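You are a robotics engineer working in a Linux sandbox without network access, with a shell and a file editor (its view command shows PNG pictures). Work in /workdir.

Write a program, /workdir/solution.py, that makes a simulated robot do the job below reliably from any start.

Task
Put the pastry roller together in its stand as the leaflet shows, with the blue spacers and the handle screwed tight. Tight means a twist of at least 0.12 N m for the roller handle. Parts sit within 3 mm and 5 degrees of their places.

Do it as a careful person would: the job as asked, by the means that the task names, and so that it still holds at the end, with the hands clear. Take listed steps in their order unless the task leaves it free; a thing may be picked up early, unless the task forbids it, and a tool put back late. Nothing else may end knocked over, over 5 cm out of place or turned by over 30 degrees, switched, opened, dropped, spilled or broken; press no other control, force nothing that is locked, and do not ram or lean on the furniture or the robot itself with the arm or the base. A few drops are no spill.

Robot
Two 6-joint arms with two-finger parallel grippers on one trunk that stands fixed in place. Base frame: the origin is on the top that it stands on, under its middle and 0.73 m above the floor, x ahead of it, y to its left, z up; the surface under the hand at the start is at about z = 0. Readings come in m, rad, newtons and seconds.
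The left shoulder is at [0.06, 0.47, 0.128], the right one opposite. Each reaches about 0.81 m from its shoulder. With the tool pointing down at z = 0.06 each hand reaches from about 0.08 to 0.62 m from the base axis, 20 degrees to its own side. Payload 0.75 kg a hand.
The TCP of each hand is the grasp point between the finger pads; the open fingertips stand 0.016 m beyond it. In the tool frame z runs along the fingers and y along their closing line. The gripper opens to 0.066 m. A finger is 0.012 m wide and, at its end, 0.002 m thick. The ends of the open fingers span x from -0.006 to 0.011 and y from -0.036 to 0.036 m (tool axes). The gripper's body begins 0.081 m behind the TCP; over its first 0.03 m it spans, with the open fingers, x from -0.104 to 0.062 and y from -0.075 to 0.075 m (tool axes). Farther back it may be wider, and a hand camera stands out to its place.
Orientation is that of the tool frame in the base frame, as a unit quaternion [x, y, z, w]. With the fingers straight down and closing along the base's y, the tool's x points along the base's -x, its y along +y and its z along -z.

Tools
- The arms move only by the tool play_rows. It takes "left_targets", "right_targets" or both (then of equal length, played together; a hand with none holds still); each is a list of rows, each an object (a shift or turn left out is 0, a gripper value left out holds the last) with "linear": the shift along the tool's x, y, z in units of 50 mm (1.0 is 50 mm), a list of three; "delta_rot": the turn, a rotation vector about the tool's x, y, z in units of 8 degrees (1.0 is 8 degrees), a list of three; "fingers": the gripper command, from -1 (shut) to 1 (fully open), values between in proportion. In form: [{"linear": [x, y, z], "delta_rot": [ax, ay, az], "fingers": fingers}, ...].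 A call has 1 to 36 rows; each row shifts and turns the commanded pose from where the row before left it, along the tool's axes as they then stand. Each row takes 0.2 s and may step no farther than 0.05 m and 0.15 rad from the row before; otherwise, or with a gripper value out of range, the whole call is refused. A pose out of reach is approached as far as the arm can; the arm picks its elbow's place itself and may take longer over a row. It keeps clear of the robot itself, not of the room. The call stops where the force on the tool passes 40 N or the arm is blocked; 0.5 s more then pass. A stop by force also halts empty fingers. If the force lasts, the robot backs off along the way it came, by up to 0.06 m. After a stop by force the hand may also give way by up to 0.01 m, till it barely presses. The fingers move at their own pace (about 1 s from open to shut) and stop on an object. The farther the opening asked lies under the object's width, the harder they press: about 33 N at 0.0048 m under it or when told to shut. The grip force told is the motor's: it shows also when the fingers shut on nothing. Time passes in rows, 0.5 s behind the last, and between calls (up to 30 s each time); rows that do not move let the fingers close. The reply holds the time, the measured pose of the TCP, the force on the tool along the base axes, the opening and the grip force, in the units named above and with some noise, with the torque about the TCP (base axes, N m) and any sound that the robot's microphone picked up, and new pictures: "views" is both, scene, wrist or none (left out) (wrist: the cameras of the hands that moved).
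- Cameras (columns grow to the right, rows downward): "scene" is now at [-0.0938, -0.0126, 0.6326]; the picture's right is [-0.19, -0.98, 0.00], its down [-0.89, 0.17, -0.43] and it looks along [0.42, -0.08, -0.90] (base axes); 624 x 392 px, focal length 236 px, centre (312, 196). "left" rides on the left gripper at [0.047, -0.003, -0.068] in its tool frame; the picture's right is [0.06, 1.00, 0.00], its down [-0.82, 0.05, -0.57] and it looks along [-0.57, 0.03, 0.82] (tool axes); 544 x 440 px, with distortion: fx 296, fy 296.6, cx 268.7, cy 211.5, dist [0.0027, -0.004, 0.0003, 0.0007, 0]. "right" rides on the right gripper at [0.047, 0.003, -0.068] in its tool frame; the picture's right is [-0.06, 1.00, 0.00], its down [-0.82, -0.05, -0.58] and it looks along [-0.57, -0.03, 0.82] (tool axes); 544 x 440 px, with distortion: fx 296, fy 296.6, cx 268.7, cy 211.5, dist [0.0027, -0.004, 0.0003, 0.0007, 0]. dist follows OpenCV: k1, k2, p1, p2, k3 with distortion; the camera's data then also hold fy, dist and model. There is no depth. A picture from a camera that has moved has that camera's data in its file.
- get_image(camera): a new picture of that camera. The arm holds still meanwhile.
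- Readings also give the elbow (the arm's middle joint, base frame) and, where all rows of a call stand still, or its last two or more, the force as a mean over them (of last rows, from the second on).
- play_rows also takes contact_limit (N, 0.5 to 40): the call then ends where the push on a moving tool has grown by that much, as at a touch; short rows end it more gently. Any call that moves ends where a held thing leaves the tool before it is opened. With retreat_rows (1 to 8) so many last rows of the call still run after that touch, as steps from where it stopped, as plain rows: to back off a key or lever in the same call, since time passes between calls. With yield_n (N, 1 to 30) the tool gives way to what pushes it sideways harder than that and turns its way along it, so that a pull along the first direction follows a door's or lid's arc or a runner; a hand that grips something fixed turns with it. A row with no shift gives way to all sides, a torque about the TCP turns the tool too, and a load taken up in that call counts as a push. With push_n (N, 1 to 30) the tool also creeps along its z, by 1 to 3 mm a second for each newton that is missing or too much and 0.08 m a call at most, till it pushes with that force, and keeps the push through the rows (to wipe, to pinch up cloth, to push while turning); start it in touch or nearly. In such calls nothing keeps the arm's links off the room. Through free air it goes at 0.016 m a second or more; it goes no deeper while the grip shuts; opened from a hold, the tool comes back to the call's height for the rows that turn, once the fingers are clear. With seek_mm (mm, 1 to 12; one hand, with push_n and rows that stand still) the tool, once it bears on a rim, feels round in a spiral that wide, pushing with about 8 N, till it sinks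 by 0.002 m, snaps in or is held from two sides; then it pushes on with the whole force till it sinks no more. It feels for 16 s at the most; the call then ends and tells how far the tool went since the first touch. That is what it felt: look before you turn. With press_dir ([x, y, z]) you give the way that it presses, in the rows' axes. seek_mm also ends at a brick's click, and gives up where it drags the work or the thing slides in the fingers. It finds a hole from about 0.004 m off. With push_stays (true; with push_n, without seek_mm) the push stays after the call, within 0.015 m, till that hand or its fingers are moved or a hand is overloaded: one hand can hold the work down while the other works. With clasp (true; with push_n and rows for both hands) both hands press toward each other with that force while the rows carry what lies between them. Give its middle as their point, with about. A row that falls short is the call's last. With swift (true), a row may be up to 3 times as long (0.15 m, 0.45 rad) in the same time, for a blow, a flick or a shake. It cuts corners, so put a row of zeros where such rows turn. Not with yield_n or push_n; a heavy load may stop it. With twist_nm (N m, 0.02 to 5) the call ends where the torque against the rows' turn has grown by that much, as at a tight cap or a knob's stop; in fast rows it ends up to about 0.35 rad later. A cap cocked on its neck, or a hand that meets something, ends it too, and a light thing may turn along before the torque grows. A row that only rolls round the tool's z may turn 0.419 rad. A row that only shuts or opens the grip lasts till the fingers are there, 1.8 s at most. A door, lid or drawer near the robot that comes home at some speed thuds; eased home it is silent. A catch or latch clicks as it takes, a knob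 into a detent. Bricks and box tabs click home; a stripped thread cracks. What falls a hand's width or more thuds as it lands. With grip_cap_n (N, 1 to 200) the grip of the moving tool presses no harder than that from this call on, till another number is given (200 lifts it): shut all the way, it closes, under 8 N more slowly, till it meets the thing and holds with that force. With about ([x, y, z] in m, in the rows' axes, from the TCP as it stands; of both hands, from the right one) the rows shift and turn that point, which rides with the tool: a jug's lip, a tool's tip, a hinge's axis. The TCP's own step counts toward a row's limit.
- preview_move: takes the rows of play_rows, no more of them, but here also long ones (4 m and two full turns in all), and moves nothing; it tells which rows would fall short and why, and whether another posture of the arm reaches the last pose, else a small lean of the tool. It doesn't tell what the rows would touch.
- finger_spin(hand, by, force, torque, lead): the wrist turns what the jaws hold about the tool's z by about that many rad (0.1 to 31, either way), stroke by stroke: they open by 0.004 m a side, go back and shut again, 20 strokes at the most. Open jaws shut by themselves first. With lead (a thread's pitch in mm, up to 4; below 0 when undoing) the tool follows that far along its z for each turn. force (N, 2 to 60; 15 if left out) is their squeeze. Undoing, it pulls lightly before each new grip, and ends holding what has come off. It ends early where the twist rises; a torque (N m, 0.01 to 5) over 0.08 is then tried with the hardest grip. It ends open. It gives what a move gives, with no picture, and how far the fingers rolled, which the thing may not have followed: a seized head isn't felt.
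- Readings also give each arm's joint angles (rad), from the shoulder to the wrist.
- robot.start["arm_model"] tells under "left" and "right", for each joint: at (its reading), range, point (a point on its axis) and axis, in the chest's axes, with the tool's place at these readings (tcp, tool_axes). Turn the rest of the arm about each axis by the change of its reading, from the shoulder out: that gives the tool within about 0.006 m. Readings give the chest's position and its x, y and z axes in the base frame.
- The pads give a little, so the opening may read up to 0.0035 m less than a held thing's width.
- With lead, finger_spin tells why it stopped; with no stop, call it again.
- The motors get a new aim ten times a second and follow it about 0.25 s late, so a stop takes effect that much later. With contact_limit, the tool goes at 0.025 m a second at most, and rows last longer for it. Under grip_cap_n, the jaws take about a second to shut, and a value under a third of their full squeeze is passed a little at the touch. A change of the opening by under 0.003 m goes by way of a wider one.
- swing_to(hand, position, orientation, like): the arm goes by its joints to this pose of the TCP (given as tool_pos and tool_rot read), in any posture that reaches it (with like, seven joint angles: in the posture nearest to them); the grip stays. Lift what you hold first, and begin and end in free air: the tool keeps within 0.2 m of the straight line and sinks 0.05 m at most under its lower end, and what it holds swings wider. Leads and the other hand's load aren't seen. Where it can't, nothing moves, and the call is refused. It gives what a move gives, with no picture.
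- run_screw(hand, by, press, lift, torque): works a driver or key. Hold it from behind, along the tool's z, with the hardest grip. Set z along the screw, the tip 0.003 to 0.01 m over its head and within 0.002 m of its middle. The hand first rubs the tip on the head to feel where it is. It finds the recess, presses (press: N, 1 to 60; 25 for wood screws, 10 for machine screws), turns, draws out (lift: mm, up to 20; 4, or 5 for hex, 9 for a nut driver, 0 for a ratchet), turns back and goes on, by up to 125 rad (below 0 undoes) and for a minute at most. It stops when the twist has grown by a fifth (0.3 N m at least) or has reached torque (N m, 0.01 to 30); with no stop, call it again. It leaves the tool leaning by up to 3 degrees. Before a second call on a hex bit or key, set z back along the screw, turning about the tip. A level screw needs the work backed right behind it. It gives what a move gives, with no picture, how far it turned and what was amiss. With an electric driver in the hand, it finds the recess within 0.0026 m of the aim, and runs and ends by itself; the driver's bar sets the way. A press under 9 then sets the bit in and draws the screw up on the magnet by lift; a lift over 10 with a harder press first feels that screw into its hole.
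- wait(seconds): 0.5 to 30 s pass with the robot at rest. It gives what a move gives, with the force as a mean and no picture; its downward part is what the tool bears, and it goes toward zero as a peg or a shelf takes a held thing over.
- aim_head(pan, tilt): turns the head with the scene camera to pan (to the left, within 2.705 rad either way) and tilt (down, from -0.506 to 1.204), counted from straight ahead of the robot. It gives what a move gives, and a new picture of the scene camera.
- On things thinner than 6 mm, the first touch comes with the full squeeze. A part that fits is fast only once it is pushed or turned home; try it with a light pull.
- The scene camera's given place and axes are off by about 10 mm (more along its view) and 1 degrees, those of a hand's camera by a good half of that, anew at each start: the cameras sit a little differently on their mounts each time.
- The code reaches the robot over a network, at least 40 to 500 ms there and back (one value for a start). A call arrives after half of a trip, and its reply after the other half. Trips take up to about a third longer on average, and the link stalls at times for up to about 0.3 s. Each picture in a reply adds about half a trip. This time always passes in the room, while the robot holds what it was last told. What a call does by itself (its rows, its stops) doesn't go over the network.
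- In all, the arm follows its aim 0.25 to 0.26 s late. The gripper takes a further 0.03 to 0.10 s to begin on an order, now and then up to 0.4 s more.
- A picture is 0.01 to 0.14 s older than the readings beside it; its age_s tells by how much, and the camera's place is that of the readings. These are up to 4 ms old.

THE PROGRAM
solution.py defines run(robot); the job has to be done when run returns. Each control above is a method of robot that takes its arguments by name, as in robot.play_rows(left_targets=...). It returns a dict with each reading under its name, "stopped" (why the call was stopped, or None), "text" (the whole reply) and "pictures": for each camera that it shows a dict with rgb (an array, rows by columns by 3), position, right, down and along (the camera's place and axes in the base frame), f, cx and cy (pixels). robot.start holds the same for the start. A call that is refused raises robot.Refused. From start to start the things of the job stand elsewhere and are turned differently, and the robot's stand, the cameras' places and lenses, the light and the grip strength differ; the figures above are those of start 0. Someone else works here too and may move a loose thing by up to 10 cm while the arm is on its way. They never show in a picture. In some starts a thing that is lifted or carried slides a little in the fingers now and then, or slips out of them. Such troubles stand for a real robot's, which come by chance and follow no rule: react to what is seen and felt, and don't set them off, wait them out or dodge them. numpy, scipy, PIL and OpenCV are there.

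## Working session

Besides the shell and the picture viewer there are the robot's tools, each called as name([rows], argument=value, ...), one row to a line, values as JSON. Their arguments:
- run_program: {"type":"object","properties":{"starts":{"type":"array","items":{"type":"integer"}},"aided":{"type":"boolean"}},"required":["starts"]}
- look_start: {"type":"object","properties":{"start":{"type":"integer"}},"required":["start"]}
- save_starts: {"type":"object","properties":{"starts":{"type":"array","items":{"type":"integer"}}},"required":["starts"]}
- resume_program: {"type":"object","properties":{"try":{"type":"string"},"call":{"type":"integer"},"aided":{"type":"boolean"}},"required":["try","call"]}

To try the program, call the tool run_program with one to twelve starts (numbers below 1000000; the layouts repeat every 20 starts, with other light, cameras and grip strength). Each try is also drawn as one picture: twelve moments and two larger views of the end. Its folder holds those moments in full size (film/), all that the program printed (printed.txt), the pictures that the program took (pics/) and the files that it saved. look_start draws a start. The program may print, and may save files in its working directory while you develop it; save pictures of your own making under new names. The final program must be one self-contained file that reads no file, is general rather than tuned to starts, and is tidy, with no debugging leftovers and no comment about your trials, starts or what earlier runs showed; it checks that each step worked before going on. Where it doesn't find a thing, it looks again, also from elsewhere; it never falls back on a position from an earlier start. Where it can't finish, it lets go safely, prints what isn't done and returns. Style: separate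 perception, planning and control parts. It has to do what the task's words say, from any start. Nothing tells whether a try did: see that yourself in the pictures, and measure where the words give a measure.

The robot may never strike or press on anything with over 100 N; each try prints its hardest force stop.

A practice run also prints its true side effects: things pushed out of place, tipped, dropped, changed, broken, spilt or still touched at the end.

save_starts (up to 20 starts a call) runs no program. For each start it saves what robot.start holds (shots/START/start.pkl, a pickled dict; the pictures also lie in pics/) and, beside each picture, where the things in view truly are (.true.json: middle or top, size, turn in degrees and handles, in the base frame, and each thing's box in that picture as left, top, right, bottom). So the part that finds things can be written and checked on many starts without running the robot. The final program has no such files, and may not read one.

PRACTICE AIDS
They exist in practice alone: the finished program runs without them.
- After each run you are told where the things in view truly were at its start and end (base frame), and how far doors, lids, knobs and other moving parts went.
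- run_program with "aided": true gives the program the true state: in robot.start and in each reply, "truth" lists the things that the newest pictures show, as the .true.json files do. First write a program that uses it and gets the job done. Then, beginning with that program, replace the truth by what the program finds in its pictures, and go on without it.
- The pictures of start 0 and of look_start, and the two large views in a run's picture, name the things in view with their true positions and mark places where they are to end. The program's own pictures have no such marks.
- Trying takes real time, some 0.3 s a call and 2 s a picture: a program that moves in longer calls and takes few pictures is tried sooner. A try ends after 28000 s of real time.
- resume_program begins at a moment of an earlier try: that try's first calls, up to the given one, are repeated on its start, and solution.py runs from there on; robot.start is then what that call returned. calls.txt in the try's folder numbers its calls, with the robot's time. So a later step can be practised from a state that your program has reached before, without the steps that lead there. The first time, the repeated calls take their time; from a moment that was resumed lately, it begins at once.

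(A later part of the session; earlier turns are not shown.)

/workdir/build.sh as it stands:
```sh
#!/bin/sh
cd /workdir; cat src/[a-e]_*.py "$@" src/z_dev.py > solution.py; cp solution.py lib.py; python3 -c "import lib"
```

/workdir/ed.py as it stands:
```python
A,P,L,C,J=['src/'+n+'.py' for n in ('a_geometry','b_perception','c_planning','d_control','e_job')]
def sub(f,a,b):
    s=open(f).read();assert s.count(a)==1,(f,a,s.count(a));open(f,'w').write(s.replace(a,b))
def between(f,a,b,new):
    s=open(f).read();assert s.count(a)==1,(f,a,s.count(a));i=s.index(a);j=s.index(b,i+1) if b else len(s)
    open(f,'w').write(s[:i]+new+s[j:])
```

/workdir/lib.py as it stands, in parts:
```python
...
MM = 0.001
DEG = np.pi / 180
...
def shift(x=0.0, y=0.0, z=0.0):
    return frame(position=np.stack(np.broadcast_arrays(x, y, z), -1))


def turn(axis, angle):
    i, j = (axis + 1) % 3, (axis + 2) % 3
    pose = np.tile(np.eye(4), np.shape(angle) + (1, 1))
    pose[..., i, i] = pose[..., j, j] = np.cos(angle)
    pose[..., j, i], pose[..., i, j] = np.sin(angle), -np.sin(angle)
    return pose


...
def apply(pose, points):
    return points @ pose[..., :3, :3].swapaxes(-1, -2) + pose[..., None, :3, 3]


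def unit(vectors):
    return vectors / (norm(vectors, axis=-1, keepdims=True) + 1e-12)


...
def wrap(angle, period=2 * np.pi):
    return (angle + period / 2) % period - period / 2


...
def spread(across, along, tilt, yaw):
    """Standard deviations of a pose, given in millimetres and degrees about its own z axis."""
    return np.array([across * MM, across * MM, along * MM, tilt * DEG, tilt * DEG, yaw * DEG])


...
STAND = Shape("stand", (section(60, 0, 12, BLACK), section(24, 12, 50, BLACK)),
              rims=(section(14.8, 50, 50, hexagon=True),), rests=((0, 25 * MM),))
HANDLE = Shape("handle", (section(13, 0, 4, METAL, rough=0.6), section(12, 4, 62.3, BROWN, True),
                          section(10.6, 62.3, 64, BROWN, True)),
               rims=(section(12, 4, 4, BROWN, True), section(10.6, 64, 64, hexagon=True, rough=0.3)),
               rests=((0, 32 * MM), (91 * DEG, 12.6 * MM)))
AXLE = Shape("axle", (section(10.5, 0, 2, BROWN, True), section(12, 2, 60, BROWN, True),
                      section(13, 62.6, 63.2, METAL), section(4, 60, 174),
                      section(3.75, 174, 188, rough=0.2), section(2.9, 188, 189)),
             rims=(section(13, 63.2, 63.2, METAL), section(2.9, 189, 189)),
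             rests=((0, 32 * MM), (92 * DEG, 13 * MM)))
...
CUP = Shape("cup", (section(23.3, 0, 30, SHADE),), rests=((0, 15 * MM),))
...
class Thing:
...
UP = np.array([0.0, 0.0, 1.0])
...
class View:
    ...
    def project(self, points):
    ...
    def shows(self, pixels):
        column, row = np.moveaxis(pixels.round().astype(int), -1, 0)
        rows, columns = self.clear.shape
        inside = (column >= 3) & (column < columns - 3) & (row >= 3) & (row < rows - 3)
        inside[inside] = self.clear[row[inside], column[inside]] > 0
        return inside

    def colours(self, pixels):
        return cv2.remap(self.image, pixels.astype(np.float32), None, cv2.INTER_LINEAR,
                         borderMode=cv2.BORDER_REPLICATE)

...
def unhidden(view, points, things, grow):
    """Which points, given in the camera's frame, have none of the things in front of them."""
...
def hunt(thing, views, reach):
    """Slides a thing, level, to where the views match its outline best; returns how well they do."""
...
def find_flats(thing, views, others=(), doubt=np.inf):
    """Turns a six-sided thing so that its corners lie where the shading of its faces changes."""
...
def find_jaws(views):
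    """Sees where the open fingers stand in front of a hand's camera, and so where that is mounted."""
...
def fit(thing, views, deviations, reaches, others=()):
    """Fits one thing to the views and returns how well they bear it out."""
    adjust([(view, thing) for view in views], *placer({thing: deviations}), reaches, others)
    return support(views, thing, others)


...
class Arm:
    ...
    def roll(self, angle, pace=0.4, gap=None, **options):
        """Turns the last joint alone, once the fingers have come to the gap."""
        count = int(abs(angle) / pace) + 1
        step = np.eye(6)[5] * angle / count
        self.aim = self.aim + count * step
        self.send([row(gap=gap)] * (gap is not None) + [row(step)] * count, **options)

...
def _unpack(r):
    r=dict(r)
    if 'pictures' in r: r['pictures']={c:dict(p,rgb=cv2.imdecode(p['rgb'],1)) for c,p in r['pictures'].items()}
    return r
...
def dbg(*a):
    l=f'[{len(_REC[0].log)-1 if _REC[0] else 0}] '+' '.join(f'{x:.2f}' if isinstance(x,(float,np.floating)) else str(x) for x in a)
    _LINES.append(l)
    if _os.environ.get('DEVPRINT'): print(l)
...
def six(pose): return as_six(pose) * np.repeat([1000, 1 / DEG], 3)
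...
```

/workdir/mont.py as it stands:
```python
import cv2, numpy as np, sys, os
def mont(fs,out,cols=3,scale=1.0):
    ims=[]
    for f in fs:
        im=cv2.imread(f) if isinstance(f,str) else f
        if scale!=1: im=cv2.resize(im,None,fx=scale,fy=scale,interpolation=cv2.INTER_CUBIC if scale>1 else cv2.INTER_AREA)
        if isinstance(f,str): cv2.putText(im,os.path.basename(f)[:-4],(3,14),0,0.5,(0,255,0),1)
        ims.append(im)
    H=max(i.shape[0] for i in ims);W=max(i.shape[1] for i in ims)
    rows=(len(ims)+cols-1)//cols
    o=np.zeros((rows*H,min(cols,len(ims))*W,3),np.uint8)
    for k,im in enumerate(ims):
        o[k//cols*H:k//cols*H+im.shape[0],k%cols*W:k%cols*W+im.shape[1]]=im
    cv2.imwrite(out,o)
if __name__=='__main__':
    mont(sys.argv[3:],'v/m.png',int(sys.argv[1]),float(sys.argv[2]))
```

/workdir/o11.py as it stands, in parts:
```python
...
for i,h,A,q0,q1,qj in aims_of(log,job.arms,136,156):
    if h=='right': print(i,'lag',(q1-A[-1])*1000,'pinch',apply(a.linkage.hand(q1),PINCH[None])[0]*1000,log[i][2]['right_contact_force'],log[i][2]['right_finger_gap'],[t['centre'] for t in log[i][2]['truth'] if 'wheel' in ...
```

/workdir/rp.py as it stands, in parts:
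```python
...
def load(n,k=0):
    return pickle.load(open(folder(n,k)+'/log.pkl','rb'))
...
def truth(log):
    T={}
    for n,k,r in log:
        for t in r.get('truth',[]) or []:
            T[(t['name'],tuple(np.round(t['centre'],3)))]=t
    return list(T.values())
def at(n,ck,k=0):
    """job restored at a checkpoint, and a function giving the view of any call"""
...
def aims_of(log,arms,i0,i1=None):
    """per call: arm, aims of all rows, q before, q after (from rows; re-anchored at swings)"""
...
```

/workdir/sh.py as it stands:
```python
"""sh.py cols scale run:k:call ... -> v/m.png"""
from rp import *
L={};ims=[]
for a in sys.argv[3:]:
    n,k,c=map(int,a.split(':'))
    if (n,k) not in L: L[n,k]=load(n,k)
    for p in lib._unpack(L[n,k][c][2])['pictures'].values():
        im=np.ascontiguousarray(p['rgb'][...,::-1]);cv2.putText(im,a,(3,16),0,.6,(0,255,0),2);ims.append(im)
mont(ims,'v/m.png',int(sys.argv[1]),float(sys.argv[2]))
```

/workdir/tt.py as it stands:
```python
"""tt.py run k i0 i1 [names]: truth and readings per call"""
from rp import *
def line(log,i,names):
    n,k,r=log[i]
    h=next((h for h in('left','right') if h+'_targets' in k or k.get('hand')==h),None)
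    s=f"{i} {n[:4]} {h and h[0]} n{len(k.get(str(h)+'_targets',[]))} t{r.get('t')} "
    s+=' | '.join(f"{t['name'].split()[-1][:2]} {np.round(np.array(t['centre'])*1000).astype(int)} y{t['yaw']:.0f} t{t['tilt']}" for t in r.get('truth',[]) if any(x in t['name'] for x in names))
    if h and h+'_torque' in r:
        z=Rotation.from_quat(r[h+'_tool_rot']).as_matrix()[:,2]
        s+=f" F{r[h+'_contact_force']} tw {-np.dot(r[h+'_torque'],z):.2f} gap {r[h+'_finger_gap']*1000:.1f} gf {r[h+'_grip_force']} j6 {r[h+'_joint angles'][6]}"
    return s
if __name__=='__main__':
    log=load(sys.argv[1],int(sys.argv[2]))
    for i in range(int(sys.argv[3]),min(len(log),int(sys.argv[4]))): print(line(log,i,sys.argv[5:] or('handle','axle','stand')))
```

```bash
cd /workdir && cat > o18.py <<'E'
from rp import *
ims=[]
for n,k,cs in [(20,45,(51,53,55,84,86,88)),(20,52,())]:
    job,view,log=at(n,49,k) if k==45 else (None,)*3
    for c in cs:
        v=view(c);im=np.clip(lib._unpack(log[c][2])['pictures']['right']['rgb'][0:170,200:350,::-1]*1.8,0,255).astype(np.uint8)
        ims.append(cv2.resize(im,None,fx=3,fy=3,interpolation=cv2.INTER_CUBIC))
mont(ims,'v/m.png',3,1)
E
python3 o18.py; sed -n '/CHECKPOINT survey/,/CHECKPOINT add_part 1/p' runs/020_start52/dbg.txt | cut -c1-120;  python3 tt.py 20 52 60 80 axle | cut -c1-60 | paste - -
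```

```text
[48] CHECKPOINT survey 0 real 214 t 174
[48] fetch axle right True [324.07  51.65 103.39] 0.09 tilt -27.00 28.00 [ 1.    0.59  1.21  0.29  0.99 -0.67]
[50] again axle 0.72 [ 0.28 -0.34  0.09 -0.31  0.05 -2.  ]
[50]  find axle [324.  60.] 0.69 [0.61 0.57 0.64 0.38 0.2  0.19] 1
[50] other 0.74 [  3.01   2.31   0.43   2.63  -0.88 -61.99]
[50] fetch axle right True [324.24  51.07 103.73] 2.71 tilt -27.00 28.00 [ 1.    0.56  1.28  0.33  0.91 -0.67]
[52] again axle 0.83 [-0.45  1.34 -0.2   1.31  0.28  0.  ]
[54] again axle 0.98 [-0.03 -1.37  0.28 -1.33 -0.27  1.  ]
[56] settle 2 [-0.49 -0.62  0.96]
[57] gap 6.90 32.7
[59] load 0.78 (0, 0, 0) [ 0.67 -0.08 -2.46  0.2   1.6  -0.59] gap 6.90
[61] load 0.75 (0, -3, -12) [-0.26 -0.2   0.57 -0.18 -5.14  0.41] gap 6.90
[61] stand 0.62 [-0.42  0.02  0.    0.    0.   -0.19]
[61] stand 0.62 [-0.43 -0.01  0.    0.    0.   -0.29]
[63] load 0.70 (0, 0, 0) [ 0.71  0.26 -2.09  0.25  2.49  0.01] gap 6.90
[65] settle 2 [-0.56 -0.57 -0.66]
[66] down 3.00 [-0.07  1.28 -1.24  0.22 -0.22  0.09] [0.5 0.1 5.8]
[67] down 8.00 [ 0.08  1.85 -6.47  0.65 -0.17  0.  ] [-1.5  2.4  4.9]
[68] down 16.00 [  0.71   1.7  -13.45   0.48   0.01  -0.05] [-1.7 -0.1  4.2]
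[69] down 30.00 [  0.63   4.26 -21.25   1.21  -0.07  -0.3 ] [-1.2 -3.  16.5]
[70] load 0.65 (0, 0, 0) [-0.37 -0.11  0.94 -0.12 -2.14  3.02] gap 6.90
[73] load 0.69 (0, 3, 0) [ 0.04 -0.01 -0.24  1.03  2.12  0.05] gap 6.90
[75] load 0.88 (0, 0, 0) [-0.11 -0.07 -0.04 -0.08  2.67 -0.34] gap 6.90
[75] stand 0.68 [ 0.33 -0.03  0.    0.    0.    0.07]
[75] stand 0.68 [ 0.33 -0.03  0.    0.    0.    0.07]
[77] load 0.75 (0, 0, 0) [ 0.07  0.08  0.28  0.4  -0.57  0.72] gap 6.90
[82] settle 5 [-0.44 -0.61  0.29]
[83] down 3.00 [ 0.21  0.37 -1.67  0.02 -0.04 -0.04] [0.2 1.1 7.4]
[84] down 8.00 [ 0.36  0.25 -7.17  0.   -0.02 -0.23] [0.2 2.4 5.3]
[85] down 16.00 [  0.48   0.5  -15.05   0.03   0.11  -0.5 ] [-0.4  1.8  5.6]
[86] down 30.00 [  0.12   0.6  -27.81   0.01   0.28  -0.44] [0.4 1.7 7. ]
[87] down 38.00 [ -0.01   2.11 -31.93   0.55   0.23  -0.3 ] [ 0.5 -2.  15.7]
[90] in place axle 0.86 [ 0.26 -0.21 -2.79 -1.2   1.01  3.  ] 0.00
[90] CHECKPOINT add_part 1 real 301 t 263
60 play r n11 t204.8 ax [ 309 -169  165] y-87 t1 F[9.4, 9.6,	61 play r n1 t205.7 ax [ 309 -169  165] y-87 t1 F[9.3, 8.4, 
62 play r n9 t208.6 ax [281 -98 162] y-87 t6 F[-5.9, -10.4, 	63 play r n1 t209.6 ax [281 -98 162] y-87 t6 F[-5.6, -9.2, -
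64 play r n6 t211.8 ax [280 -97 152] y-87 t4 F[-0.1, -2.3, 1	65 play r n6 t213.8 ax [281 -97 154] y-87 t3 F[1.3, 0.7, 3.3
66 play r n6 t215.8 ax [281 -96 149] y-87 t3 F[0.5, 0.1, 5.8	67 play r n6 t217.8 ax [282 -96 144] y-87 t3 F[-1.5, 2.4, 4.
68 play r n7 t220.0 ax [282 -96 137] y-88 t3 F[-1.7, -0.1, 4	69 play r n8 t222.5 ax [283 -95 129] y-90 t4 F[-1.2, -3.0, 1
70 play r n1 t223.6 ax [283 -95 129] y-90 t4 F[-0.7, -3.1, 1	71 play r n9 t226.4 ax [281 -97 162] y-88 t5 F[1.3, -0.4, -9
72 play r n8 t228.8 ax [ 315 -156  163] y-87 t5 F[1.2, 1.4, 	73 play r n1 t229.8 ax [ 315 -157  163] y-87 t5 F[0.1, 1.3, 
74 play r n7 t232.4 ax [ 226 -138  161] y-88 t5 F[7.0, 10.4,	75 play r n1 t233.4 ax [ 226 -138  160] y-88 t5 F[6.6, 9.5, 
76 play r n8 t236.1 ax [282 -98 161] y-87 t0 F[-6.9, -8.5, -	77 play r n1 t237.1 ax [282 -98 161] y-87 t0 F[-5.9, -7.8, -
78 play r n6 t239.3 ax [ 280 -100  156] y-86 t1 F[1.4, 1.2, 	79 play r n6 t241.3 ax [279 -98 155] y-86 t1 F[1.2, 0.2, 3.6
```

View /workdir/v/m.png

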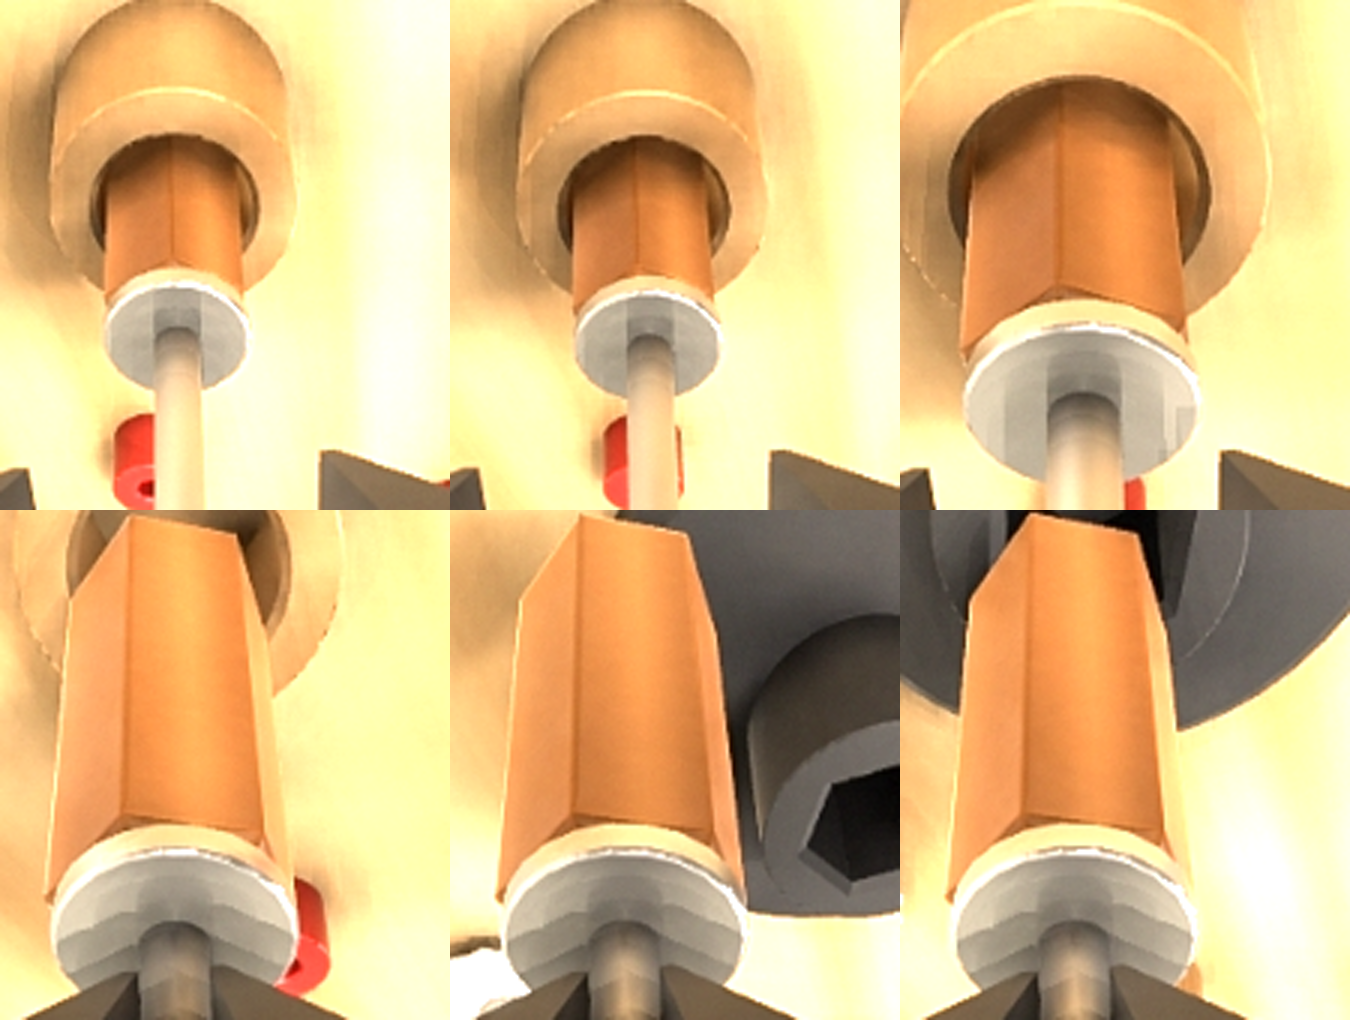

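```bash
cd /workdir && cat > o19.py <<'E'
"""collect (view, thing, true yaw) cases for the flats"""
import os;os.environ['DEVPRINT']=''
from rp import *
import re
cases=[]
for d in sorted(glob.glob('runs/01[89]*')+glob.glob('runs/020*')):
    n,k=int(d[5:8]),int(d.split('start')[1])
    if not os.path.exists(d+'/log.pkl') or k in (30,33): continue
    cks=sorted(int(f.split('_')[-1][:-4]) for f in glob.glob(d+'/ck_*.pkl'))
    job,view,log=at(n,cks[0],k);b=job.bench
    txt=open(d+'/dbg.txt').read()
    st=[t for t in truth(log[:40]) if 'stand' in t['name']][0]
    off=b.stand.middle-st['centre'];off[2]=0
    for kind,pat in (('cup',r'\[(\d+)\] again axle'),('handle',r'\[(\d+)\] again handle'),('load',r'\[(\d+)\] load.*gap [67]\.'),('stand',r'\[(\d+)\] in place axle 0.[6-9]'),('top',r'\[(\d+)\] in place handle')):
        for c in [int(x) for x in re.findall(pat,txt)][:4]:
            shape=HANDLE if kind in('handle','top') else AXLE
            t=[t for t in log[c][2]['truth'] if shape.name in t['name']]
            if not t or t[0]['tilt']>1: continue
            t=t[0];v=view(c)
            th=Thing(shape,shift(*(t['centre']+off))@turn(Z,t['yaw']*DEG)@shift(z=-shape.height/2))
            hunt(th,[v],5*MM);s=fit(th,[v],spread(2,2,1,0),(6,4,2,2))
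            if s>.55:
                v.image=v.image.round().astype(np.uint8) if 0 else v.image.astype(np.float16);v.linkage=None
                cases.append((k,c,kind,v,shape.name,th.pose))
pickle.dump(cases,open('v/flats.pkl','wb'));print(len(cases))
E
python3 o19.py; cat > o20.py <<'E'
import os;os.environ['DEVPRINT']=''
from rp import *
cases=pickle.load(open('v/flats.pkl','rb'))
def flats2(thing, views, others=(), doubt=np.inf,lim=.74,st=1.2,mode=0):
    part = max(thing.shape.sections, key=lambda part: part.hexagon * (part.high - part.low))
    corners = turn(Z, (np.arange(360) + 30) * DEG)
    heights = np.linspace(part.low + 2 * MM, part.high - 3 * MM, 24)[:, None] * UP
    ridge = heights + (part.radius / np.cos(30 * DEG), 0, 0)
    evidence = np.zeros(60)
    for view in views:
        poses = inv(view.pose) @ thing.pose @ corners
        points = apply(poses, ridge + (MM, 0, 0))
        seen = (unit(points) * poses[:, None, :3, X]).sum(2) < -lim * norm(np.cross(unit(points), poses[0, :3, Z]), axis=2)
        seen &= view.shows(view.project(points))
        seen[seen] = unhidden(view, points[seen], [thing, *others], 0.5 * MM)
        pixel = norm(points.mean((0, 1))) / view.focal[0]
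        across = np.array([np.log(view.colours(view.project(apply(poses, ridge + step * pixel))) + 10) for step in np.array([(-.58*abs(k), k, 0) for k in np.arange(-2,3)*st])])
        profile = (across * seen[..., None]).sum(2) / (seen.sum(1)[:, None] + 4)
        change = norm(np.diff(profile, 2, axis=0), axis=(0, 2)).reshape(6,60)
        evidence += (change.sum(0) if mode==0 else change.max(0) if mode==1 else norm(change,axis=0)) * MM / pixel
    evidence = sum(weight * np.roll(evidence, step) for step, weight in enumerate((1, 2, 3, 2, 1), -2))
    turns = wrap(np.arange(60), 60) * DEG
    thing.pose = thing.pose @ turn(Z, turns[(evidence / (1 + (turns / doubt) ** 2)).argmax()])
F={'old':find_flats}
for lim in (.65,.74,.8):
  for st in (1,1.5):
    for mode in (0,1): F[lim,st,mode]=lambda *a,lim=lim,st=st,mode=mode:flats2(*a,lim=lim,st=st,mode=mode)
E={n:[] for n in F}
for k,c,kind,v,name,pose in cases:
    v.image=v.image.astype(np.float32)
    for n,f in F.items():
        th=Thing(AXLE if name=='axle' else HANDLE,pose)
        f(th,[v],[Thing(CUP,pose)] if kind=='cup' else [Thing(STAND,pose@shift(z=-.016))] if kind=='stand' else []);E[n].append(six(inv(pose)@th.pose)[5])
    v.image=None
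for n,e in E.items():
    e=np.abs(e);print(n,'med %.1f >5: %d >10: %d'%(np.median(e),(e>5.5).sum(),(e>10.5).sum()),[cases[i][:3] for i in np.nonzero(e>10.5)[0]][:5])
E
python3 o20.py
```

```text
185
old med 2.0 >5: 18 >10: 11 [(22, 268, 'handle'), (29, 383, 'top'), (34, 49, 'cup'), (34, 51, 'cup'), (34, 289, 'top')]
(0.65, 1, 0) med 1.0 >5: 15 >10: 15 [(20, 65, 'load'), (20, 346, 'top'), (21, 52, 'cup'), (21, 61, 'load'), (21, 77, 'stand')]
(0.65, 1, 1) med 1.0 >5: 5 >10: 4 [(20, 65, 'load'), (21, 61, 'load'), (34, 51, 'cup'), (51, 73, 'stand')]
(0.65, 1.5, 0) med 2.0 >5: 13 >10: 12 [(20, 65, 'load'), (21, 61, 'load'), (22, 268, 'handle'), (24, 295, 'top'), (34, 49, 'cup')]
(0.65, 1.5, 1) med 2.0 >5: 6 >10: 4 [(20, 65, 'load'), (21, 61, 'load'), (34, 51, 'cup'), (51, 73, 'stand')]
(0.74, 1, 0) med 2.0 >5: 10 >10: 9 [(20, 65, 'load'), (21, 61, 'load'), (21, 77, 'stand'), (34, 49, 'cup'), (34, 51, 'cup')]
(0.74, 1, 1) med 1.0 >5: 4 >10: 3 [(20, 65, 'load'), (21, 61, 'load'), (34, 51, 'cup')]
(0.74, 1.5, 0) med 2.0 >5: 13 >10: 7 [(20, 65, 'load'), (21, 61, 'load'), (34, 49, 'cup'), (34, 51, 'cup'), (43, 73, 'stand')]
(0.74, 1.5, 1) med 2.0 >5: 5 >10: 3 [(20, 65, 'load'), (21, 61, 'load'), (34, 51, 'cup')]
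(0.8, 1, 0) med 1.0 >5: 7 >10: 5 [(20, 65, 'load'), (21, 77, 'stand'), (34, 49, 'cup'), (34, 51, 'cup'), (43, 73, 'stand')]
(0.8, 1, 1) med 1.0 >5: 4 >10: 2 [(20, 65, 'load'), (34, 51, 'cup')]
(0.8, 1.5, 0) med 2.0 >5: 9 >10: 6 [(20, 65, 'load'), (34, 49, 'cup'), (34, 51, 'cup'), (34, 75, 'stand'), (43, 73, 'stand')]
(0.8, 1.5, 1) med 2.0 >5: 3 >10: 2 [(20, 65, 'load'), (34, 51, 'cup')]
```

```bash
cd /workdir && python3 - <<'E'
from ed import *
between(P,'def find_flats(','def find_jaws(','''def find_flats(thing, views, others=(), doubt=np.inf):
    """Turns a six-sided thing so that its corners lie where its smooth shading is broken."""
    part = max(thing.shape.sections, key=lambda part: part.hexagon * (part.high - part.low))
    corners = turn(Z, (np.arange(360) + 30) * DEG)
    heights = np.linspace(part.low + 2 * MM, part.high - 3 * MM, 24)[:, None] * UP
    ridge = heights + (part.radius / np.cos(30 * DEG), 0, 0)
    evidence = np.zeros(60)
    for view in views:
        poses = inv(view.pose) @ thing.pose @ corners
        points = apply(poses, ridge + (MM, 0, 0))
        rays = unit((points @ poses[:, :3, :3])[..., :2])
        seen = (rays[..., X] < -0.8) & view.shows(view.project(points))
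        seen[seen] = unhidden(view, points[seen], [thing, *others], 0.5 * MM)
        pixel = norm(points.mean((0, 1))) / view.focal[0]
        steps = pixel * np.array([(-0.58 * abs(step), step, 0) for step in range(-2, 3)])
        across = np.log([view.colours(view.project(apply(poses, ridge + step))) + 10 for step in steps])
        profile = (across * seen[..., None]).sum(2) / (seen.sum(1)[:, None] + 4)
        breaks = norm(np.diff(profile, 2, axis=0), axis=(0, 2))
        evidence += breaks.reshape(6, 60).max(0) * MM / pixel
    evidence = sum(weight * np.roll(evidence, step) for step, weight in enumerate((1, 2, 3, 2, 1), -2))
    turns = wrap(np.arange(60), 60) * DEG
    thing.pose = thing.pose @ turn(Z, turns[(evidence / (1 + (turns / doubt) ** 2)).argmax()])


''')
E
./build.sh; sed -n '/CHECKPOINT add_part 6/,$p' runs/020_start50/dbg.txt | grep -v "stock [^b]\| find [^b]\|stand 0\|stock blue spacer .2[78]" | cut -c1-150 | head -70; python3 - <<'E'
from rp import *
l=load(20,50);last=None
for i,(n,k,r) in enumerate(l):
    for t in r.get('truth',[]):
        if 'blue sp' in t['name'] and t['centre'][0]<.16 and t!=last: print(i,t['centre'],t['tilt'],t['yaw']);last=t
E
```

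```text
[201] CHECKPOINT add_part 6 real 607 t 492
[201] fetch blue spacer left True [129.65 287.83   5.32] 0.00 tilt 29.00 44.00 [-0.81  0.02  2.44 -0.46  1.08 -0.56]
[205] again blue spacer 0.65 [-1.75  1.15 -0.01  0.    0.    0.  ]
[205]  find blue spacer [128. 288.] 0.80 [0.59 0.8  0.73 0.53] 1
[205]  find blue spacer [122. 184.] 0.20 [0.09 0.28 0.39 0.4 ] 1
[205] other 0.80 [   3.38    0.77    9.79 -141.69    6.48  103.55]
[205] fetch blue spacer left True [128.3  289.12   8.59] 107.62 tilt 125.00 44.00 [-0.97 -0.1   2.49 -0.32  0.98 -0.72]
[207] again blue spacer 0.78 [-0.74  0.19 -0.    0.15 13.57  0.  ]
[209] again blue spacer 0.38 [  4.29  -0.85  -5.59  -7.34 -10.12  -0.  ]
[209]  find blue spacer [122. 286.] 0.42 [0.46 0.42 0.42 0.58] 1
[209]  find blue spacer [122. 220.] 0.17 [0. 0. 0. 0.] 1
[209] other 0.56 [  3.77  -0.07   2.31   6.93 -58.18   0.89]
[210] fetch blue spacer left True [128.45 289.53   8.66] 62.86 tilt -55.00 44.00 [-1.46 -0.15  2.53  0.22  0.93  1.84]
[212] again blue spacer 0.73 [ 3.82 -0.32 -0.    0.44 -7.27  0.  ]
[212]  find blue spacer [-100.  330.] 0.85 [0.39 0.27 0.25 0.37] 1
[212]  find blue spacer [124. 286.] 0.63 [0.61 0.25 0.28 0.29] 1
[212] other 0.73 [ 3.82 -0.32 -0.    0.44 -7.27  0.  ]
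[214] again blue spacer 0.43 [-3.2   0.74 -2.39  0.93  2.72  0.  ]
[214]  find blue spacer [130. 286.] 0.64 [0.45 0.58 0.57 0.55] 1
[214]  find blue spacer [130. 242.] 0.39 [0.15 0.27 0.26 0.48] 1
[214] other 0.56 [  -4.66    1.09    9.46 -171.82    0.58   47.  ]
[215] fetch blue spacer left True [130.69 288.07  11.84] 93.82 tilt -55.00 44.00 [-0.83  0.17  2.3  -0.41  1.28 -0.38]
[217] again blue spacer 0.58 [-0.96 -0.6   1.48  2.59  1.89  0.  ]
[217]  find blue spacer [128. 288.] 0.75 [0.56 0.79 0.73 0.82] 1
[217] other 0.85 [  4.11  -0.13  -1.97  -4.61 -14.2    1.22]
[219] again blue spacer 0.39 [-3.48 -0.02 -4.04 -0.15  4.06 -0.  ]
[219]  find blue spacer [126. 286.] 0.71 [0.42 0.35 0.37 0.34] 1
[219] SETBACK the blue spacer is not where it was
[221]  find blue spacer [124. 284.] 0.43 [0.65 0.68 0.68 0.48] 1
[221] stock blue spacer [127.12 287.36  12.61] 94.69 -149.49
[221] fetch blue spacer left True [127.12 287.36  12.61] 94.69 tilt 125.00 44.00 [-1.69 -0.03  2.47  0.43  1.07  0.58]
[223] again blue spacer 0.49 [ 0.41  1.31  3.1  -2.81 -3.81  0.  ]
[223]  find blue spacer [126. 286.] 0.60 [0.65 0.45 0.45 0.52] 1
[223]  find blue spacer [ 26. 360.] 0.24 [0.05 0.44 0.4  0.4 ] 1
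[223] other 0.65 [ 12.08  -0.23   9.23  25.53 -92.15 -23.59]
[223] fetch blue spacer left True [130.   288.84   5.23] 0.00 tilt 29.00 44.00 [-0.81  0.02  2.45 -0.46  1.08 -0.56]
[225] again blue spacer 0.64 [-1.87 -0.1  -0.01  0.    0.    0.  ]
[225]  find blue spacer [128. 288.] 0.80 [0.57 0.45 0.45 0.35] 1
[225]  find blue spacer [124. 178.] 0.24 [0.14 0.28 0.3  0.57] 1
[225] other 0.64 [-1.87 -0.1  -0.01  0.    0.    0.  ]
[227] again blue spacer 0.45 [-3.79  0.89  0.06  0.    0.    0.  ]
[227]  find blue spacer [126. 288.] 0.79 [0.37 0.4  0.34 0.42] 1
[227] SETBACK the blue spacer is not where it was
[229]  find blue spacer [124. 284.] 0.41 [0.7  0.6  0.6  0.68] 1
[229] stock blue spacer [128.93 290.47   5.  ] 0.00 0.00
[247]  find blue spacer [124. 284.] 0.41 [0.6  0.5  0.52 0.56] 5
[247] stock blue spacer [128.36 289.41   5.35] 0.00 0.00
[247] fetch blue spacer left True [128.36 289.41   5.35] 0.00 tilt 29.00 44.00 [-0.81  0.02  2.45 -0.46  1.08 -0.56]
[250] again blue spacer 0.67 [-0.42 -0.83 -0.    0.    0.    0.  ]
[250]  find blue spacer [128. 288.] 0.81 [0.61 0.51 0.51 0.43] 1
[250]  find blue spacer [122. 192.] 0.17 [0.13 0.44 0.41 0.19] 1
[250] other 0.67 [-0.42 -0.83 -0.    0.    0.    0.  ]
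[252] again blue spacer 0.44 [-3.65  1.27  0.07  0.    0.    0.  ]
[252]  find blue spacer [126. 288.] 0.78 [0.38 0.4  0.43 0.41] 1
[252] SETBACK the blue spacer is not where it was
[254]  find blue spacer [124. 284.] 0.42 [0.65 0.56 0.6  0.57] 1
[254] stock blue spacer [129.07 290.3    5.  ] 0.00 0.00
[272]  find blue spacer [124. 284.] 0.42 [0.53 0.52 0.52 0.41] 5
[272] stock blue spacer [128.13 288.46   5.23] 0.00 0.00
[272] fetch blue spacer left True [128.13 288.46   5.23] 0.00 tilt 29.00 44.00 [-0.82  0.02  2.45 -0.46  1.08 -0.56]
[275] again blue spacer 0.65 [-0.3   0.24 -0.03  0.    0.    0.  ]
[275]  find blue spacer [128. 288.] 0.80 [0.61 0.43 0.43 0.38] 1
[275]  find blue spacer [120. 188.] 0.14 [0.09 0.17 0.17 0.31] 1
[275] other 0.65 [-0.3   0.24 -0.03  0.    0.    0.  ]
[277] again blue spacer 0.43 [-3.23  1.27  0.03  0.    0.    0.  ]
[277]  find blue spacer [126. 288.] 0.78 [0.37 0.35 0.35 0.42] 1
[277] SETBACK the blue spacer is not where it was
[279]  find blue spacer [124. 284.] 0.45 [0.65 0.56 0.56 0.72] 1
[279] stock blue spacer [130.2  285.76  12.4 ] 88.29 -167.68
[297]  find blue spacer [124. 284.] 0.45 [0.53 0.54 0.53 0.54] 5
0 [0.124, 0.282, 0.011] 36 120.0
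120 [0.124, 0.282, 0.011] 36 121.0
147 [0.124, 0.282, 0.011] 35 121.0
252 [0.123, 0.282, 0.011] 35 121.0
330 [0.12, 0.284, 0.01] 27 123.0
331 [0.118, 0.286, 0.009] 24 123.0
332 [0.114, 0.286, 0.005] 0 129.0
```

```bash
cd /workdir && grep -v "stock [^b]\| find \|stand 0\|stock blue spacer .2[78]" runs/020_start50/dbg.txt | tail -n 22 | cut -c1-150;  python3 - <<'E'
from rp import *
l=load(20,50)
for i in range(326,len(l)):
    n,k,r=l[i];h='left' if 'left_targets' in k else 'right'
    if 'refused' in r: print(i,h,[(round(norm(x['linear'])*50),round(norm(x['delta_rot'])*8)) for x in k[h+'_targets']])
    elif i<336 or 'refused' in l[min(i+1,len(l)-1)][2]: print(i,n,h,r[h+'_joint angles'])
E
```

```text
[300] again blue spacer 0.86 [ 0.62 -0.48  0.23 -2.14 15.71  0.  ]
[300] fetch blue spacer left True [127.82 288.02   8.57] 110.37 tilt 125.00 44.00 [-0.86 -0.33  2.73 -0.57  0.7  -0.71]
[302] again blue spacer 0.63 [ 2.63  0.78  3.35 -4.7  -3.87  0.  ]
[304] again blue spacer 0.65 [ 2.42 -0.21  0.14  1.96 17.3   0.  ]
[304] other 0.65 [ 2.42 -0.21  0.14  1.96 17.3   0.  ]
[305] SETBACK no blue spacer is within reach
[307] stock blue spacer [127.44 287.32  13.37] 86.35 -149.70
[324] stock blue spacer [128.57 288.21   5.43] 0.00 0.00
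[324] fetch blue spacer left True [128.57 288.21   5.43] 0.00 tilt 29.00 44.00 [-0.82  0.02  2.45 -0.46  1.08 -0.56]
[327] again blue spacer 0.66 [-0.35  0.23  0.01  0.    0.    0.  ]
[327] other 0.66 [-0.35  0.23  0.01  0.    0.    0.  ]
[329] again blue spacer 0.57 [-3.88  0.58 -0.    0.    0.    0.  ]
[329] other 0.57 [-3.88  0.58 -0.    0.    0.    0.  ]
[341] settle 11 [ 0.09 17.49 12.72]
[342] gap 0.00 11.7
[344] SETBACK the fingers did not get the blue spacer
[346] stock blue spacer [118.99 292.2    5.  ] 0.00 0.00
[359] SETBACK row 11 steps farther than a row can; nothing moved
[360] SETBACK row 10 steps farther than a row can; nothing moved
[361] SETBACK row 10 steps farther than a row can; nothing moved
[362] SETBACK row 10 steps farther than a row can; nothing moved
[363] SETBACK row 10 steps farther than a row can; nothing moved
326 play_rows left [0.698, -0.11, 0.0, 2.262, 0.342, 1.393, 0.606]
327 play_rows left [0.698, -0.11, 0.0, 2.262, 0.342, 1.393, 0.606]
328 play_rows left [0.792, -0.056, 0.0, 2.436, 0.398, 1.168, 0.604]
329 play_rows left [0.792, -0.056, 0.0, 2.438, 0.398, 1.168, 0.604]
330 play_rows left [0.78, -0.054, 0.0, 2.461, 0.412, 1.15, 0.593]
331 play_rows left [0.789, -0.042, 0.0, 2.457, 0.407, 1.157, 0.588]
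332 play_rows left [0.805, -0.042, 0.0, 2.463, 0.405, 1.152, 0.585]
333 play_rows left [0.808, -0.042, 0.0, 2.461, 0.405, 1.154, 0.585]
334 play_rows left [0.808, -0.038, 0.0, 2.461, 0.405, 1.152, 0.585]
335 play_rows left [0.805, -0.038, 0.0, 2.459, 0.405, 1.152, 0.581]
358 play_rows right [1.044, -0.202, 0.0, 1.73, -0.147, 0.998, -2.875]
359 left [(43, 3), (44, 3), (45, 3), (45, 3), (46, 3), (47, 3), (48, 3), (48, 3), (49, 3), (50, 4), (51, 4), (28, 2), (28, 2), (28, 2), (28, 2), (28, 2), (28, 2), (28, 2), (28, 2), (28, 2), (28, 2), (28, 2), (28, 2), (28, 2), (28, 2), (28, 2), (28, 2), (28, 2), (28, 2), (14, 1), (6, 0), (0, 0)]
360 left [(44, 3), (44, 3), (45, 3), (46, 3), (47, 3), (47, 3), (48, 3), (49, 3), (50, 3), (50, 4), (51, 4), (28, 2), (28, 2), (28, 2), (28, 2), (28, 2), (28, 2), (28, 2), (28, 2), (28, 2), (28, 2), (28, 2), (28, 2), (28, 2), (28, 2), (28, 2), (28, 2), (28, 2), (28, 2), (14, 1), (6, 0), (0, 0)]
361 left [(44, 3), (44, 3), (45, 3), (46, 3), (47, 3), (47, 3), (48, 3), (49, 3), (50, 3), (50, 4), (51, 4), (28, 2), (28, 2), (28, 2), (28, 2), (28, 2), (28, 2), (28, 2), (28, 2), (28, 2), (28, 2), (28, 2), (28, 2), (28, 2), (28, 2), (28, 2), (28, 2), (28, 2), (28, 2), (14, 1), (6, 0), (0, 0)]
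362 left [(44, 3), (44, 3), (45, 3), (46, 3), (47, 3), (47, 3), (48, 3), (49, 3), (50, 3), (50, 4), (51, 4), (28, 2), (28, 2), (28, 2), (28, 2), (28, 2), (28, 2), (28, 2), (28, 2), (28, 2), (28, 2), (28, 2), (28, 2), (28, 2), (28, 2), (28, 2), (28, 2), (28, 2), (28, 2), (14, 1), (6, 0), (0, 0)]
363 left [(44, 3), (44, 3), (45, 3), (46, 3), (47, 3), (47, 3), (48, 3), (49, 3), (50, 3), (50, 4), (51, 4), (28, 2), (28, 2), (28, 2), (28, 2), (28, 2), (28, 2), (28, 2), (28, 2), (28, 2), (28, 2), (28, 2), (28, 2), (28, 2), (28, 2), (28, 2), (28, 2), (28, 2), (28, 2), (14, 1), (6, 0), (0, 0)]
```

```bash
cd /workdir && python3 - <<'E'
from rp import *
l=load(20,50)
for i in (330,333,341): print(i,l[i][2]['text'][:200].replace('\n',' | '),l[i][2]['left_contact_force'])
job,view,log=at(20,201,50)
for i,h,A,q0,q1,j in aims_of(l,job.arms,201):
    if i>=328 and (i<334 or i>339): print(i,h,len(A),'aim',A[-1],'q',q1,l[i][2][h+'_contact_force'],l[i][2]['text'][:60].replace('\n','|'))
import collections
c=collections.Counter()
for d in sorted(glob.glob('runs/01[89]*/log.pkl')+glob.glob('runs/020*/log.pkl')):
    for i,(n,k,r) in enumerate(pickle.load(open(d,'rb'))):
        import re
        t=re.sub(r'-?[\d.]+','#',r.get('text','').split('\nt:')[0])[:330]
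        c[t]+=1
for t,n in c.most_common(20): print(n,repr(t))
E
```

```text
330 t: 923.1 | left_tool_pos: [0.1331, 0.2954, 0.0357] | left_tool_rot: [-0.031, 0.965, 0.0, -0.261] | left_contact_force: [1.4, -2.9, 4.7] | left_torque: [-0.13, -0.28, 0.12] | left_finger_gap: 0.0436 | left_grip_fo [1.4, -2.9, 4.7]
333 t: 928.9 | left_tool_pos: [0.1277, 0.2952, 0.0339] | left_tool_rot: [-0.012, 0.964, 0.01, -0.264] | left_contact_force: [2.2, -2.8, 1.7] | left_torque: [-0.19, -0.25, 0.13] | left_finger_gap: 0.0435 | left_grip_f [2.2, -2.8, 1.7]
341 t: 944.2 | left_tool_pos: [0.1279, 0.2958, 0.0329] | left_tool_rot: [-0.013, 0.964, 0.01, -0.266] | left_contact_force: [0.4, -2.1, 1.4] | left_torque: [-0.13, -0.28, 0.1] | left_finger_gap: 0.0435 | left_grip_fo [0.4, -2.1, 1.4]
328 left 13 aim [-0.83  0.01  2.47 -0.48  1.07 -0.58] q [-0.79 -0.06  2.44 -0.4   1.17 -0.61] [1.1, -0.3, 6.1] t: 919.3|left_tool_pos: [0.1361, 0.291, 0.04]|left_tool_rot:
329 left 2 aim [-0.83  0.01  2.47 -0.48  1.07 -0.58] q [-0.79 -0.06  2.44 -0.4   1.17 -0.6 ] [1.9, -0.8, 6.5] t: 920.2|left_tool_pos: [0.1359, 0.2912, 0.0399]|left_tool_r
330 left 7 aim [-0.81  0.02  2.49 -0.48  1.06 -0.57] q [-0.78 -0.05  2.46 -0.41  1.15 -0.59] [1.4, -2.9, 4.7] t: 923.1|left_tool_pos: [0.1331, 0.2954, 0.0357]|left_tool_r
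331 left 7 aim [-0.82  0.03  2.49 -0.48  1.06 -0.56] q [-0.79 -0.04  2.46 -0.41  1.16 -0.59] [-0.6, -0.7, 3.6] t: 925.1|left_tool_pos: [0.131, 0.2958, 0.0344]|left_tool_ro
332 left 7 aim [-0.83  0.03  2.49 -0.48  1.06 -0.55] q [-0.8  -0.04  2.46 -0.4   1.15 -0.59] [-1.0, -0.6, 2.2] t: 927.0|left_tool_pos: [0.128, 0.2959, 0.0332]|left_tool_ro
333 left 7 aim [-0.84  0.03  2.49 -0.48  1.06 -0.55] q [-0.81 -0.04  2.46 -0.4   1.15 -0.59] [2.2, -2.8, 1.7] t: 928.9|left_tool_pos: [0.1277, 0.2952, 0.0339]|left_tool_r
340 left 7 aim [-0.84  0.03  2.49 -0.48  1.06 -0.55] q [-0.8  -0.04  2.46 -0.41  1.16 -0.58] [1.4, -3.5, 1.9] t: 942.3|left_tool_pos: [0.1282, 0.2945, 0.0336]|left_tool_r
341 left 7 aim [-0.84  0.03  2.49 -0.48  1.06 -0.55] q [-0.8  -0.04  2.46 -0.41  1.15 -0.58] [0.4, -2.1, 1.4] t: 944.2|left_tool_pos: [0.1279, 0.2958, 0.0329]|left_tool_r
342 left 2 aim [-0.84  0.03  2.49 -0.48  1.06 -0.55] q [-0.8  -0.04  2.46 -0.4   1.15 -0.58] [3.8, -2.5, 0.5] t: 945.7|left_tool_pos: [0.1276, 0.2962, 0.0328]|left_tool_r
343 left 2 aim [-0.84  0.03  2.49 -0.48  1.06 -0.55] q [-0.81 -0.04  2.46 -0.41  1.15 -0.58] [1.6, 0.1, 1.8] t: 947.0|left_tool_pos: [0.1271, 0.296, 0.0329]|left_tool_ro
344 left 10 aim [-0.72 -0.13  2.29 -0.35  1.39 -0.6 ] q [-0.7  -0.14  2.25 -0.3   1.48 -0.6 ] [-0.8, -0.8, -7.8] t: 949.5|left_tool_pos: [0.169, 0.3002, 0.1058]|left_tool_ro
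345 left 14 aim [ 0.11 -0.42  1.85 -0.05  1.69  0.11] q [ 0.1  -0.36  1.74 -0.04  1.75  0.12] [1.6, -1.7, -8.5] t: 952.8|left_tool_pos: [0.3064, 0.4864, 0.2873]|left_tool_r
347 left 36 aim [-0.97  0.36  1.05 -0.01  1.53  2.9 ] q [-0.97  0.39  0.94  0.01  1.62  2.92] [-7.8, 11.2, -5.7] t: 964.0|left_tool_pos: [0.3415, 0.0595, 0.2565]|left_tool_r
348 left 2 aim [-0.97  0.36  1.05 -0.01  1.53  2.9 ] q [-0.97  0.39  0.94  0.01  1.63  2.92] [-7.3, 10.8, -5.6] t: 964.8|left_tool_pos: [0.3416, 0.0593, 0.2566]|left_tool_r
349 left 26 aim [-0.59 -0.73  2.01 -0.14  1.75  0.65] q [-0.58 -0.68  1.91 -0.12  1.81  0.7 ] [4.9, -4.9, 8.1] t: 970.7|left_tool_pos: [0.1821, 0.3633, 0.3014]|left_tool_r
350 left 2 aim [-0.59 -0.73  2.01 -0.14  1.75  0.65] q [-0.58 -0.68  1.91 -0.12  1.81  0.7 ] [5.9, -3.9, 7.4] t: 971.6|left_tool_pos: [0.1819, 0.3633, 0.3012]|left_tool_r
351 left 19 aim [-1.03  0.55  0.66 -0.57  2.03 -1.52] q [-1.04  0.66  0.42 -0.59  2.17 -1.59] [-8.7, 15.3, -9.3] t: 976.2|left_tool_pos: [0.2145, 0.0269, 0.2962]|left_tool_r
352 left 2 aim [-1.03  0.55  0.66 -0.57  2.03 -1.52] q [-1.04  0.65  0.43 -0.58  2.16 -1.59] [-8.9, 13.0, -7.6] t: 977.1|left_tool_pos: [0.2145, 0.0269, 0.2962]|left_tool_r
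353 left 20 aim [-0.86 -0.1   1.67 -0.2   0.98 -2.9 ] q [-1.04  0.66  0.38 -0.6   2.19 -1.63] [-9.0, 14.6, -9.6] t: 978.1|left_tool_pos: [0.211, 0.029, 0.3064]|left_tool_rot
354 left 2 aim [-0.86 -0.1   1.67 -0.2   0.98 -2.9 ] q [-1.04  0.65  0.39 -0.59  2.19 -1.62] [-9.5, 15.7, -9.6] t: 979.0|left_tool_pos: [0.211, 0.0289, 0.3065]|left_tool_ro
355 left 36 aim [ 0.12 -0.43  1.87 -0.03  1.68  0.09] q [-1.08  0.64  0.45 -0.54  2.2  -1.51] [13.5, -22.9, 12.4] t: 980.9|left_tool_pos: [0.2022, 0.0332, 0.2953]|left_tool_r
356 right 37 aim [ 1.04 -0.2   1.71 -0.14  1.   -2.89] q [ 1.04 -0.2   1.73 -0.15  1.   -2.87] [-3.6, -7.7, -4.3] t: 988.9|left_tool_pos: [0.2013, 0.0336, 0.2961]|left_tool_r
357 right 2 aim [ 1.04 -0.2   1.71 -0.14  1.   -2.89] q [ 1.04 -0.2   1.73 -0.14  1.   -2.88] [-4.0, -7.3, -3.0] t: 989.9|left_tool_pos: [0.2012, 0.0337, 0.2963]|left_tool_r
358 right 2 aim [ 1.04 -0.2   1.71 -0.14  1.   -2.89] q [ 1.04 -0.2   1.73 -0.14  1.   -2.88] [-3.9, -5.9, -3.2] t: 990.8|left_tool_pos: [0.2012, 0.0337, 0.2965]|left_tool_r
4315 't: #\nleft_tool_pos: [#, #, #]\nleft_tool_rot: [#, #, #, #]\nleft_contact_force: [#, #, #]\nleft_torque: [#, #, #]\nleft_finger_gap: #\nleft_grip_force: #\nleft_joint angles: [#, #, #, #, #, #, #]\nleft_elbow: [#, #, #]\nright_tool_pos: [#, #, #]\nright_tool_rot: [#, #, #, #]\nright_contact_force: [#, #, #]\nright_torque: [#, #, #]\nright_fi'
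2054 't: #\nleft_tool_pos: [#, #, #]\nleft_tool_rot: [#, #, #, #]\nleft_contact_force: [#, #, #]\nleft_mean force: [#, #, #]\nleft_torque: [#, #, #]\nleft_finger_gap: #\nleft_grip_force: #\nleft_joint angles: [#, #, #, #, #, #, #]\nleft_elbow: [#, #, #]\nright_tool_pos: [#, #, #]\nright_tool_rot: [#, #, #, #]\nright_contact_force: [#, #, #]\nright'
5 ''
2 't: #\nleft_tool_pos: [#, #, #]\nleft_tool_rot: [#, #, #, #]\nleft_contact_force: [#, #, #]\nleft_torque: [#, #, #]\nleft_finger_gap: #\nleft_grip_force: #\nleft_joint angles: [#, #, #, #, #, #, #]\nleft_elbow: [#, #, #]\nleft hand out of reach, approached as far as the arm can: row # (row #: joint # at its end (# is at the shoulder); sho'
1 "t: #\nleft_tool_pos: [#, #, #]\nleft_tool_rot: [#, #, #, #]\nleft_contact_force: [#, #, #]\nleft_torque: [#, #, #]\nleft_finger_gap: #\nleft_grip_force: #\nleft_joint angles: [#, #, #, #, #, #, #]\nleft_elbow: [#, #, #]\nleft hand out of reach, approached as far as the arm can: row # (row #: the arm would meet the robot's body; short by "
```

```bash
cd /workdir && python3 - <<'E'
from rp import *
l=load(20,50)
for i,(n,k,r) in enumerate(l):
    for x in r.get('text','').split('\n'):
        if 'reach' in x: print(i,r['stopped'],x[:700],[y for y in r if y not in l[10][2]])
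job,view,log=at(20,201,50);print(job.arms[0].linkage.limits, job.arms[0].linkage.crook)
E
python3 sh.py 3 0.8 20:50:327 20:50:329 20:50:346; ls runs/020_start50/film
```

```text
303 None left hand out of reach, approached as far as the arm can: row 6 (row 6: the arm would meet the robot's body; short by 0.01 m and 0.017 rad) ['left hand out of reach, approached as far as the arm can']
353 None left hand out of reach, approached as far as the arm can: row 1 (row 1: joint 5 at its end (1 is at the shoulder); short by 0.021 m and 0.017 rad) ['left hand out of reach, approached as far as the arm can']
355 None left hand out of reach, approached as far as the arm can: row 2 (row 2: joint 5 at its end (1 is at the shoulder); short by 0.013 m and 0.122 rad) ['left hand out of reach, approached as far as the arm can']
[[-3.05  3.05]
 [-1.82  1.22]
 [ 0.03  3.11]
 [-3.05  3.05]
 [-1.83  2.2 ]
 [-3.05  3.05]] 0.19584976049752334
00_0s.png
01_37s.png
02_73s.png
03_121s.png
04_212s.png
05_292s.png
06_372s.png
07_518s.png
08_666s.png
09_837s.png
10_891s.png
11_992s.png
```

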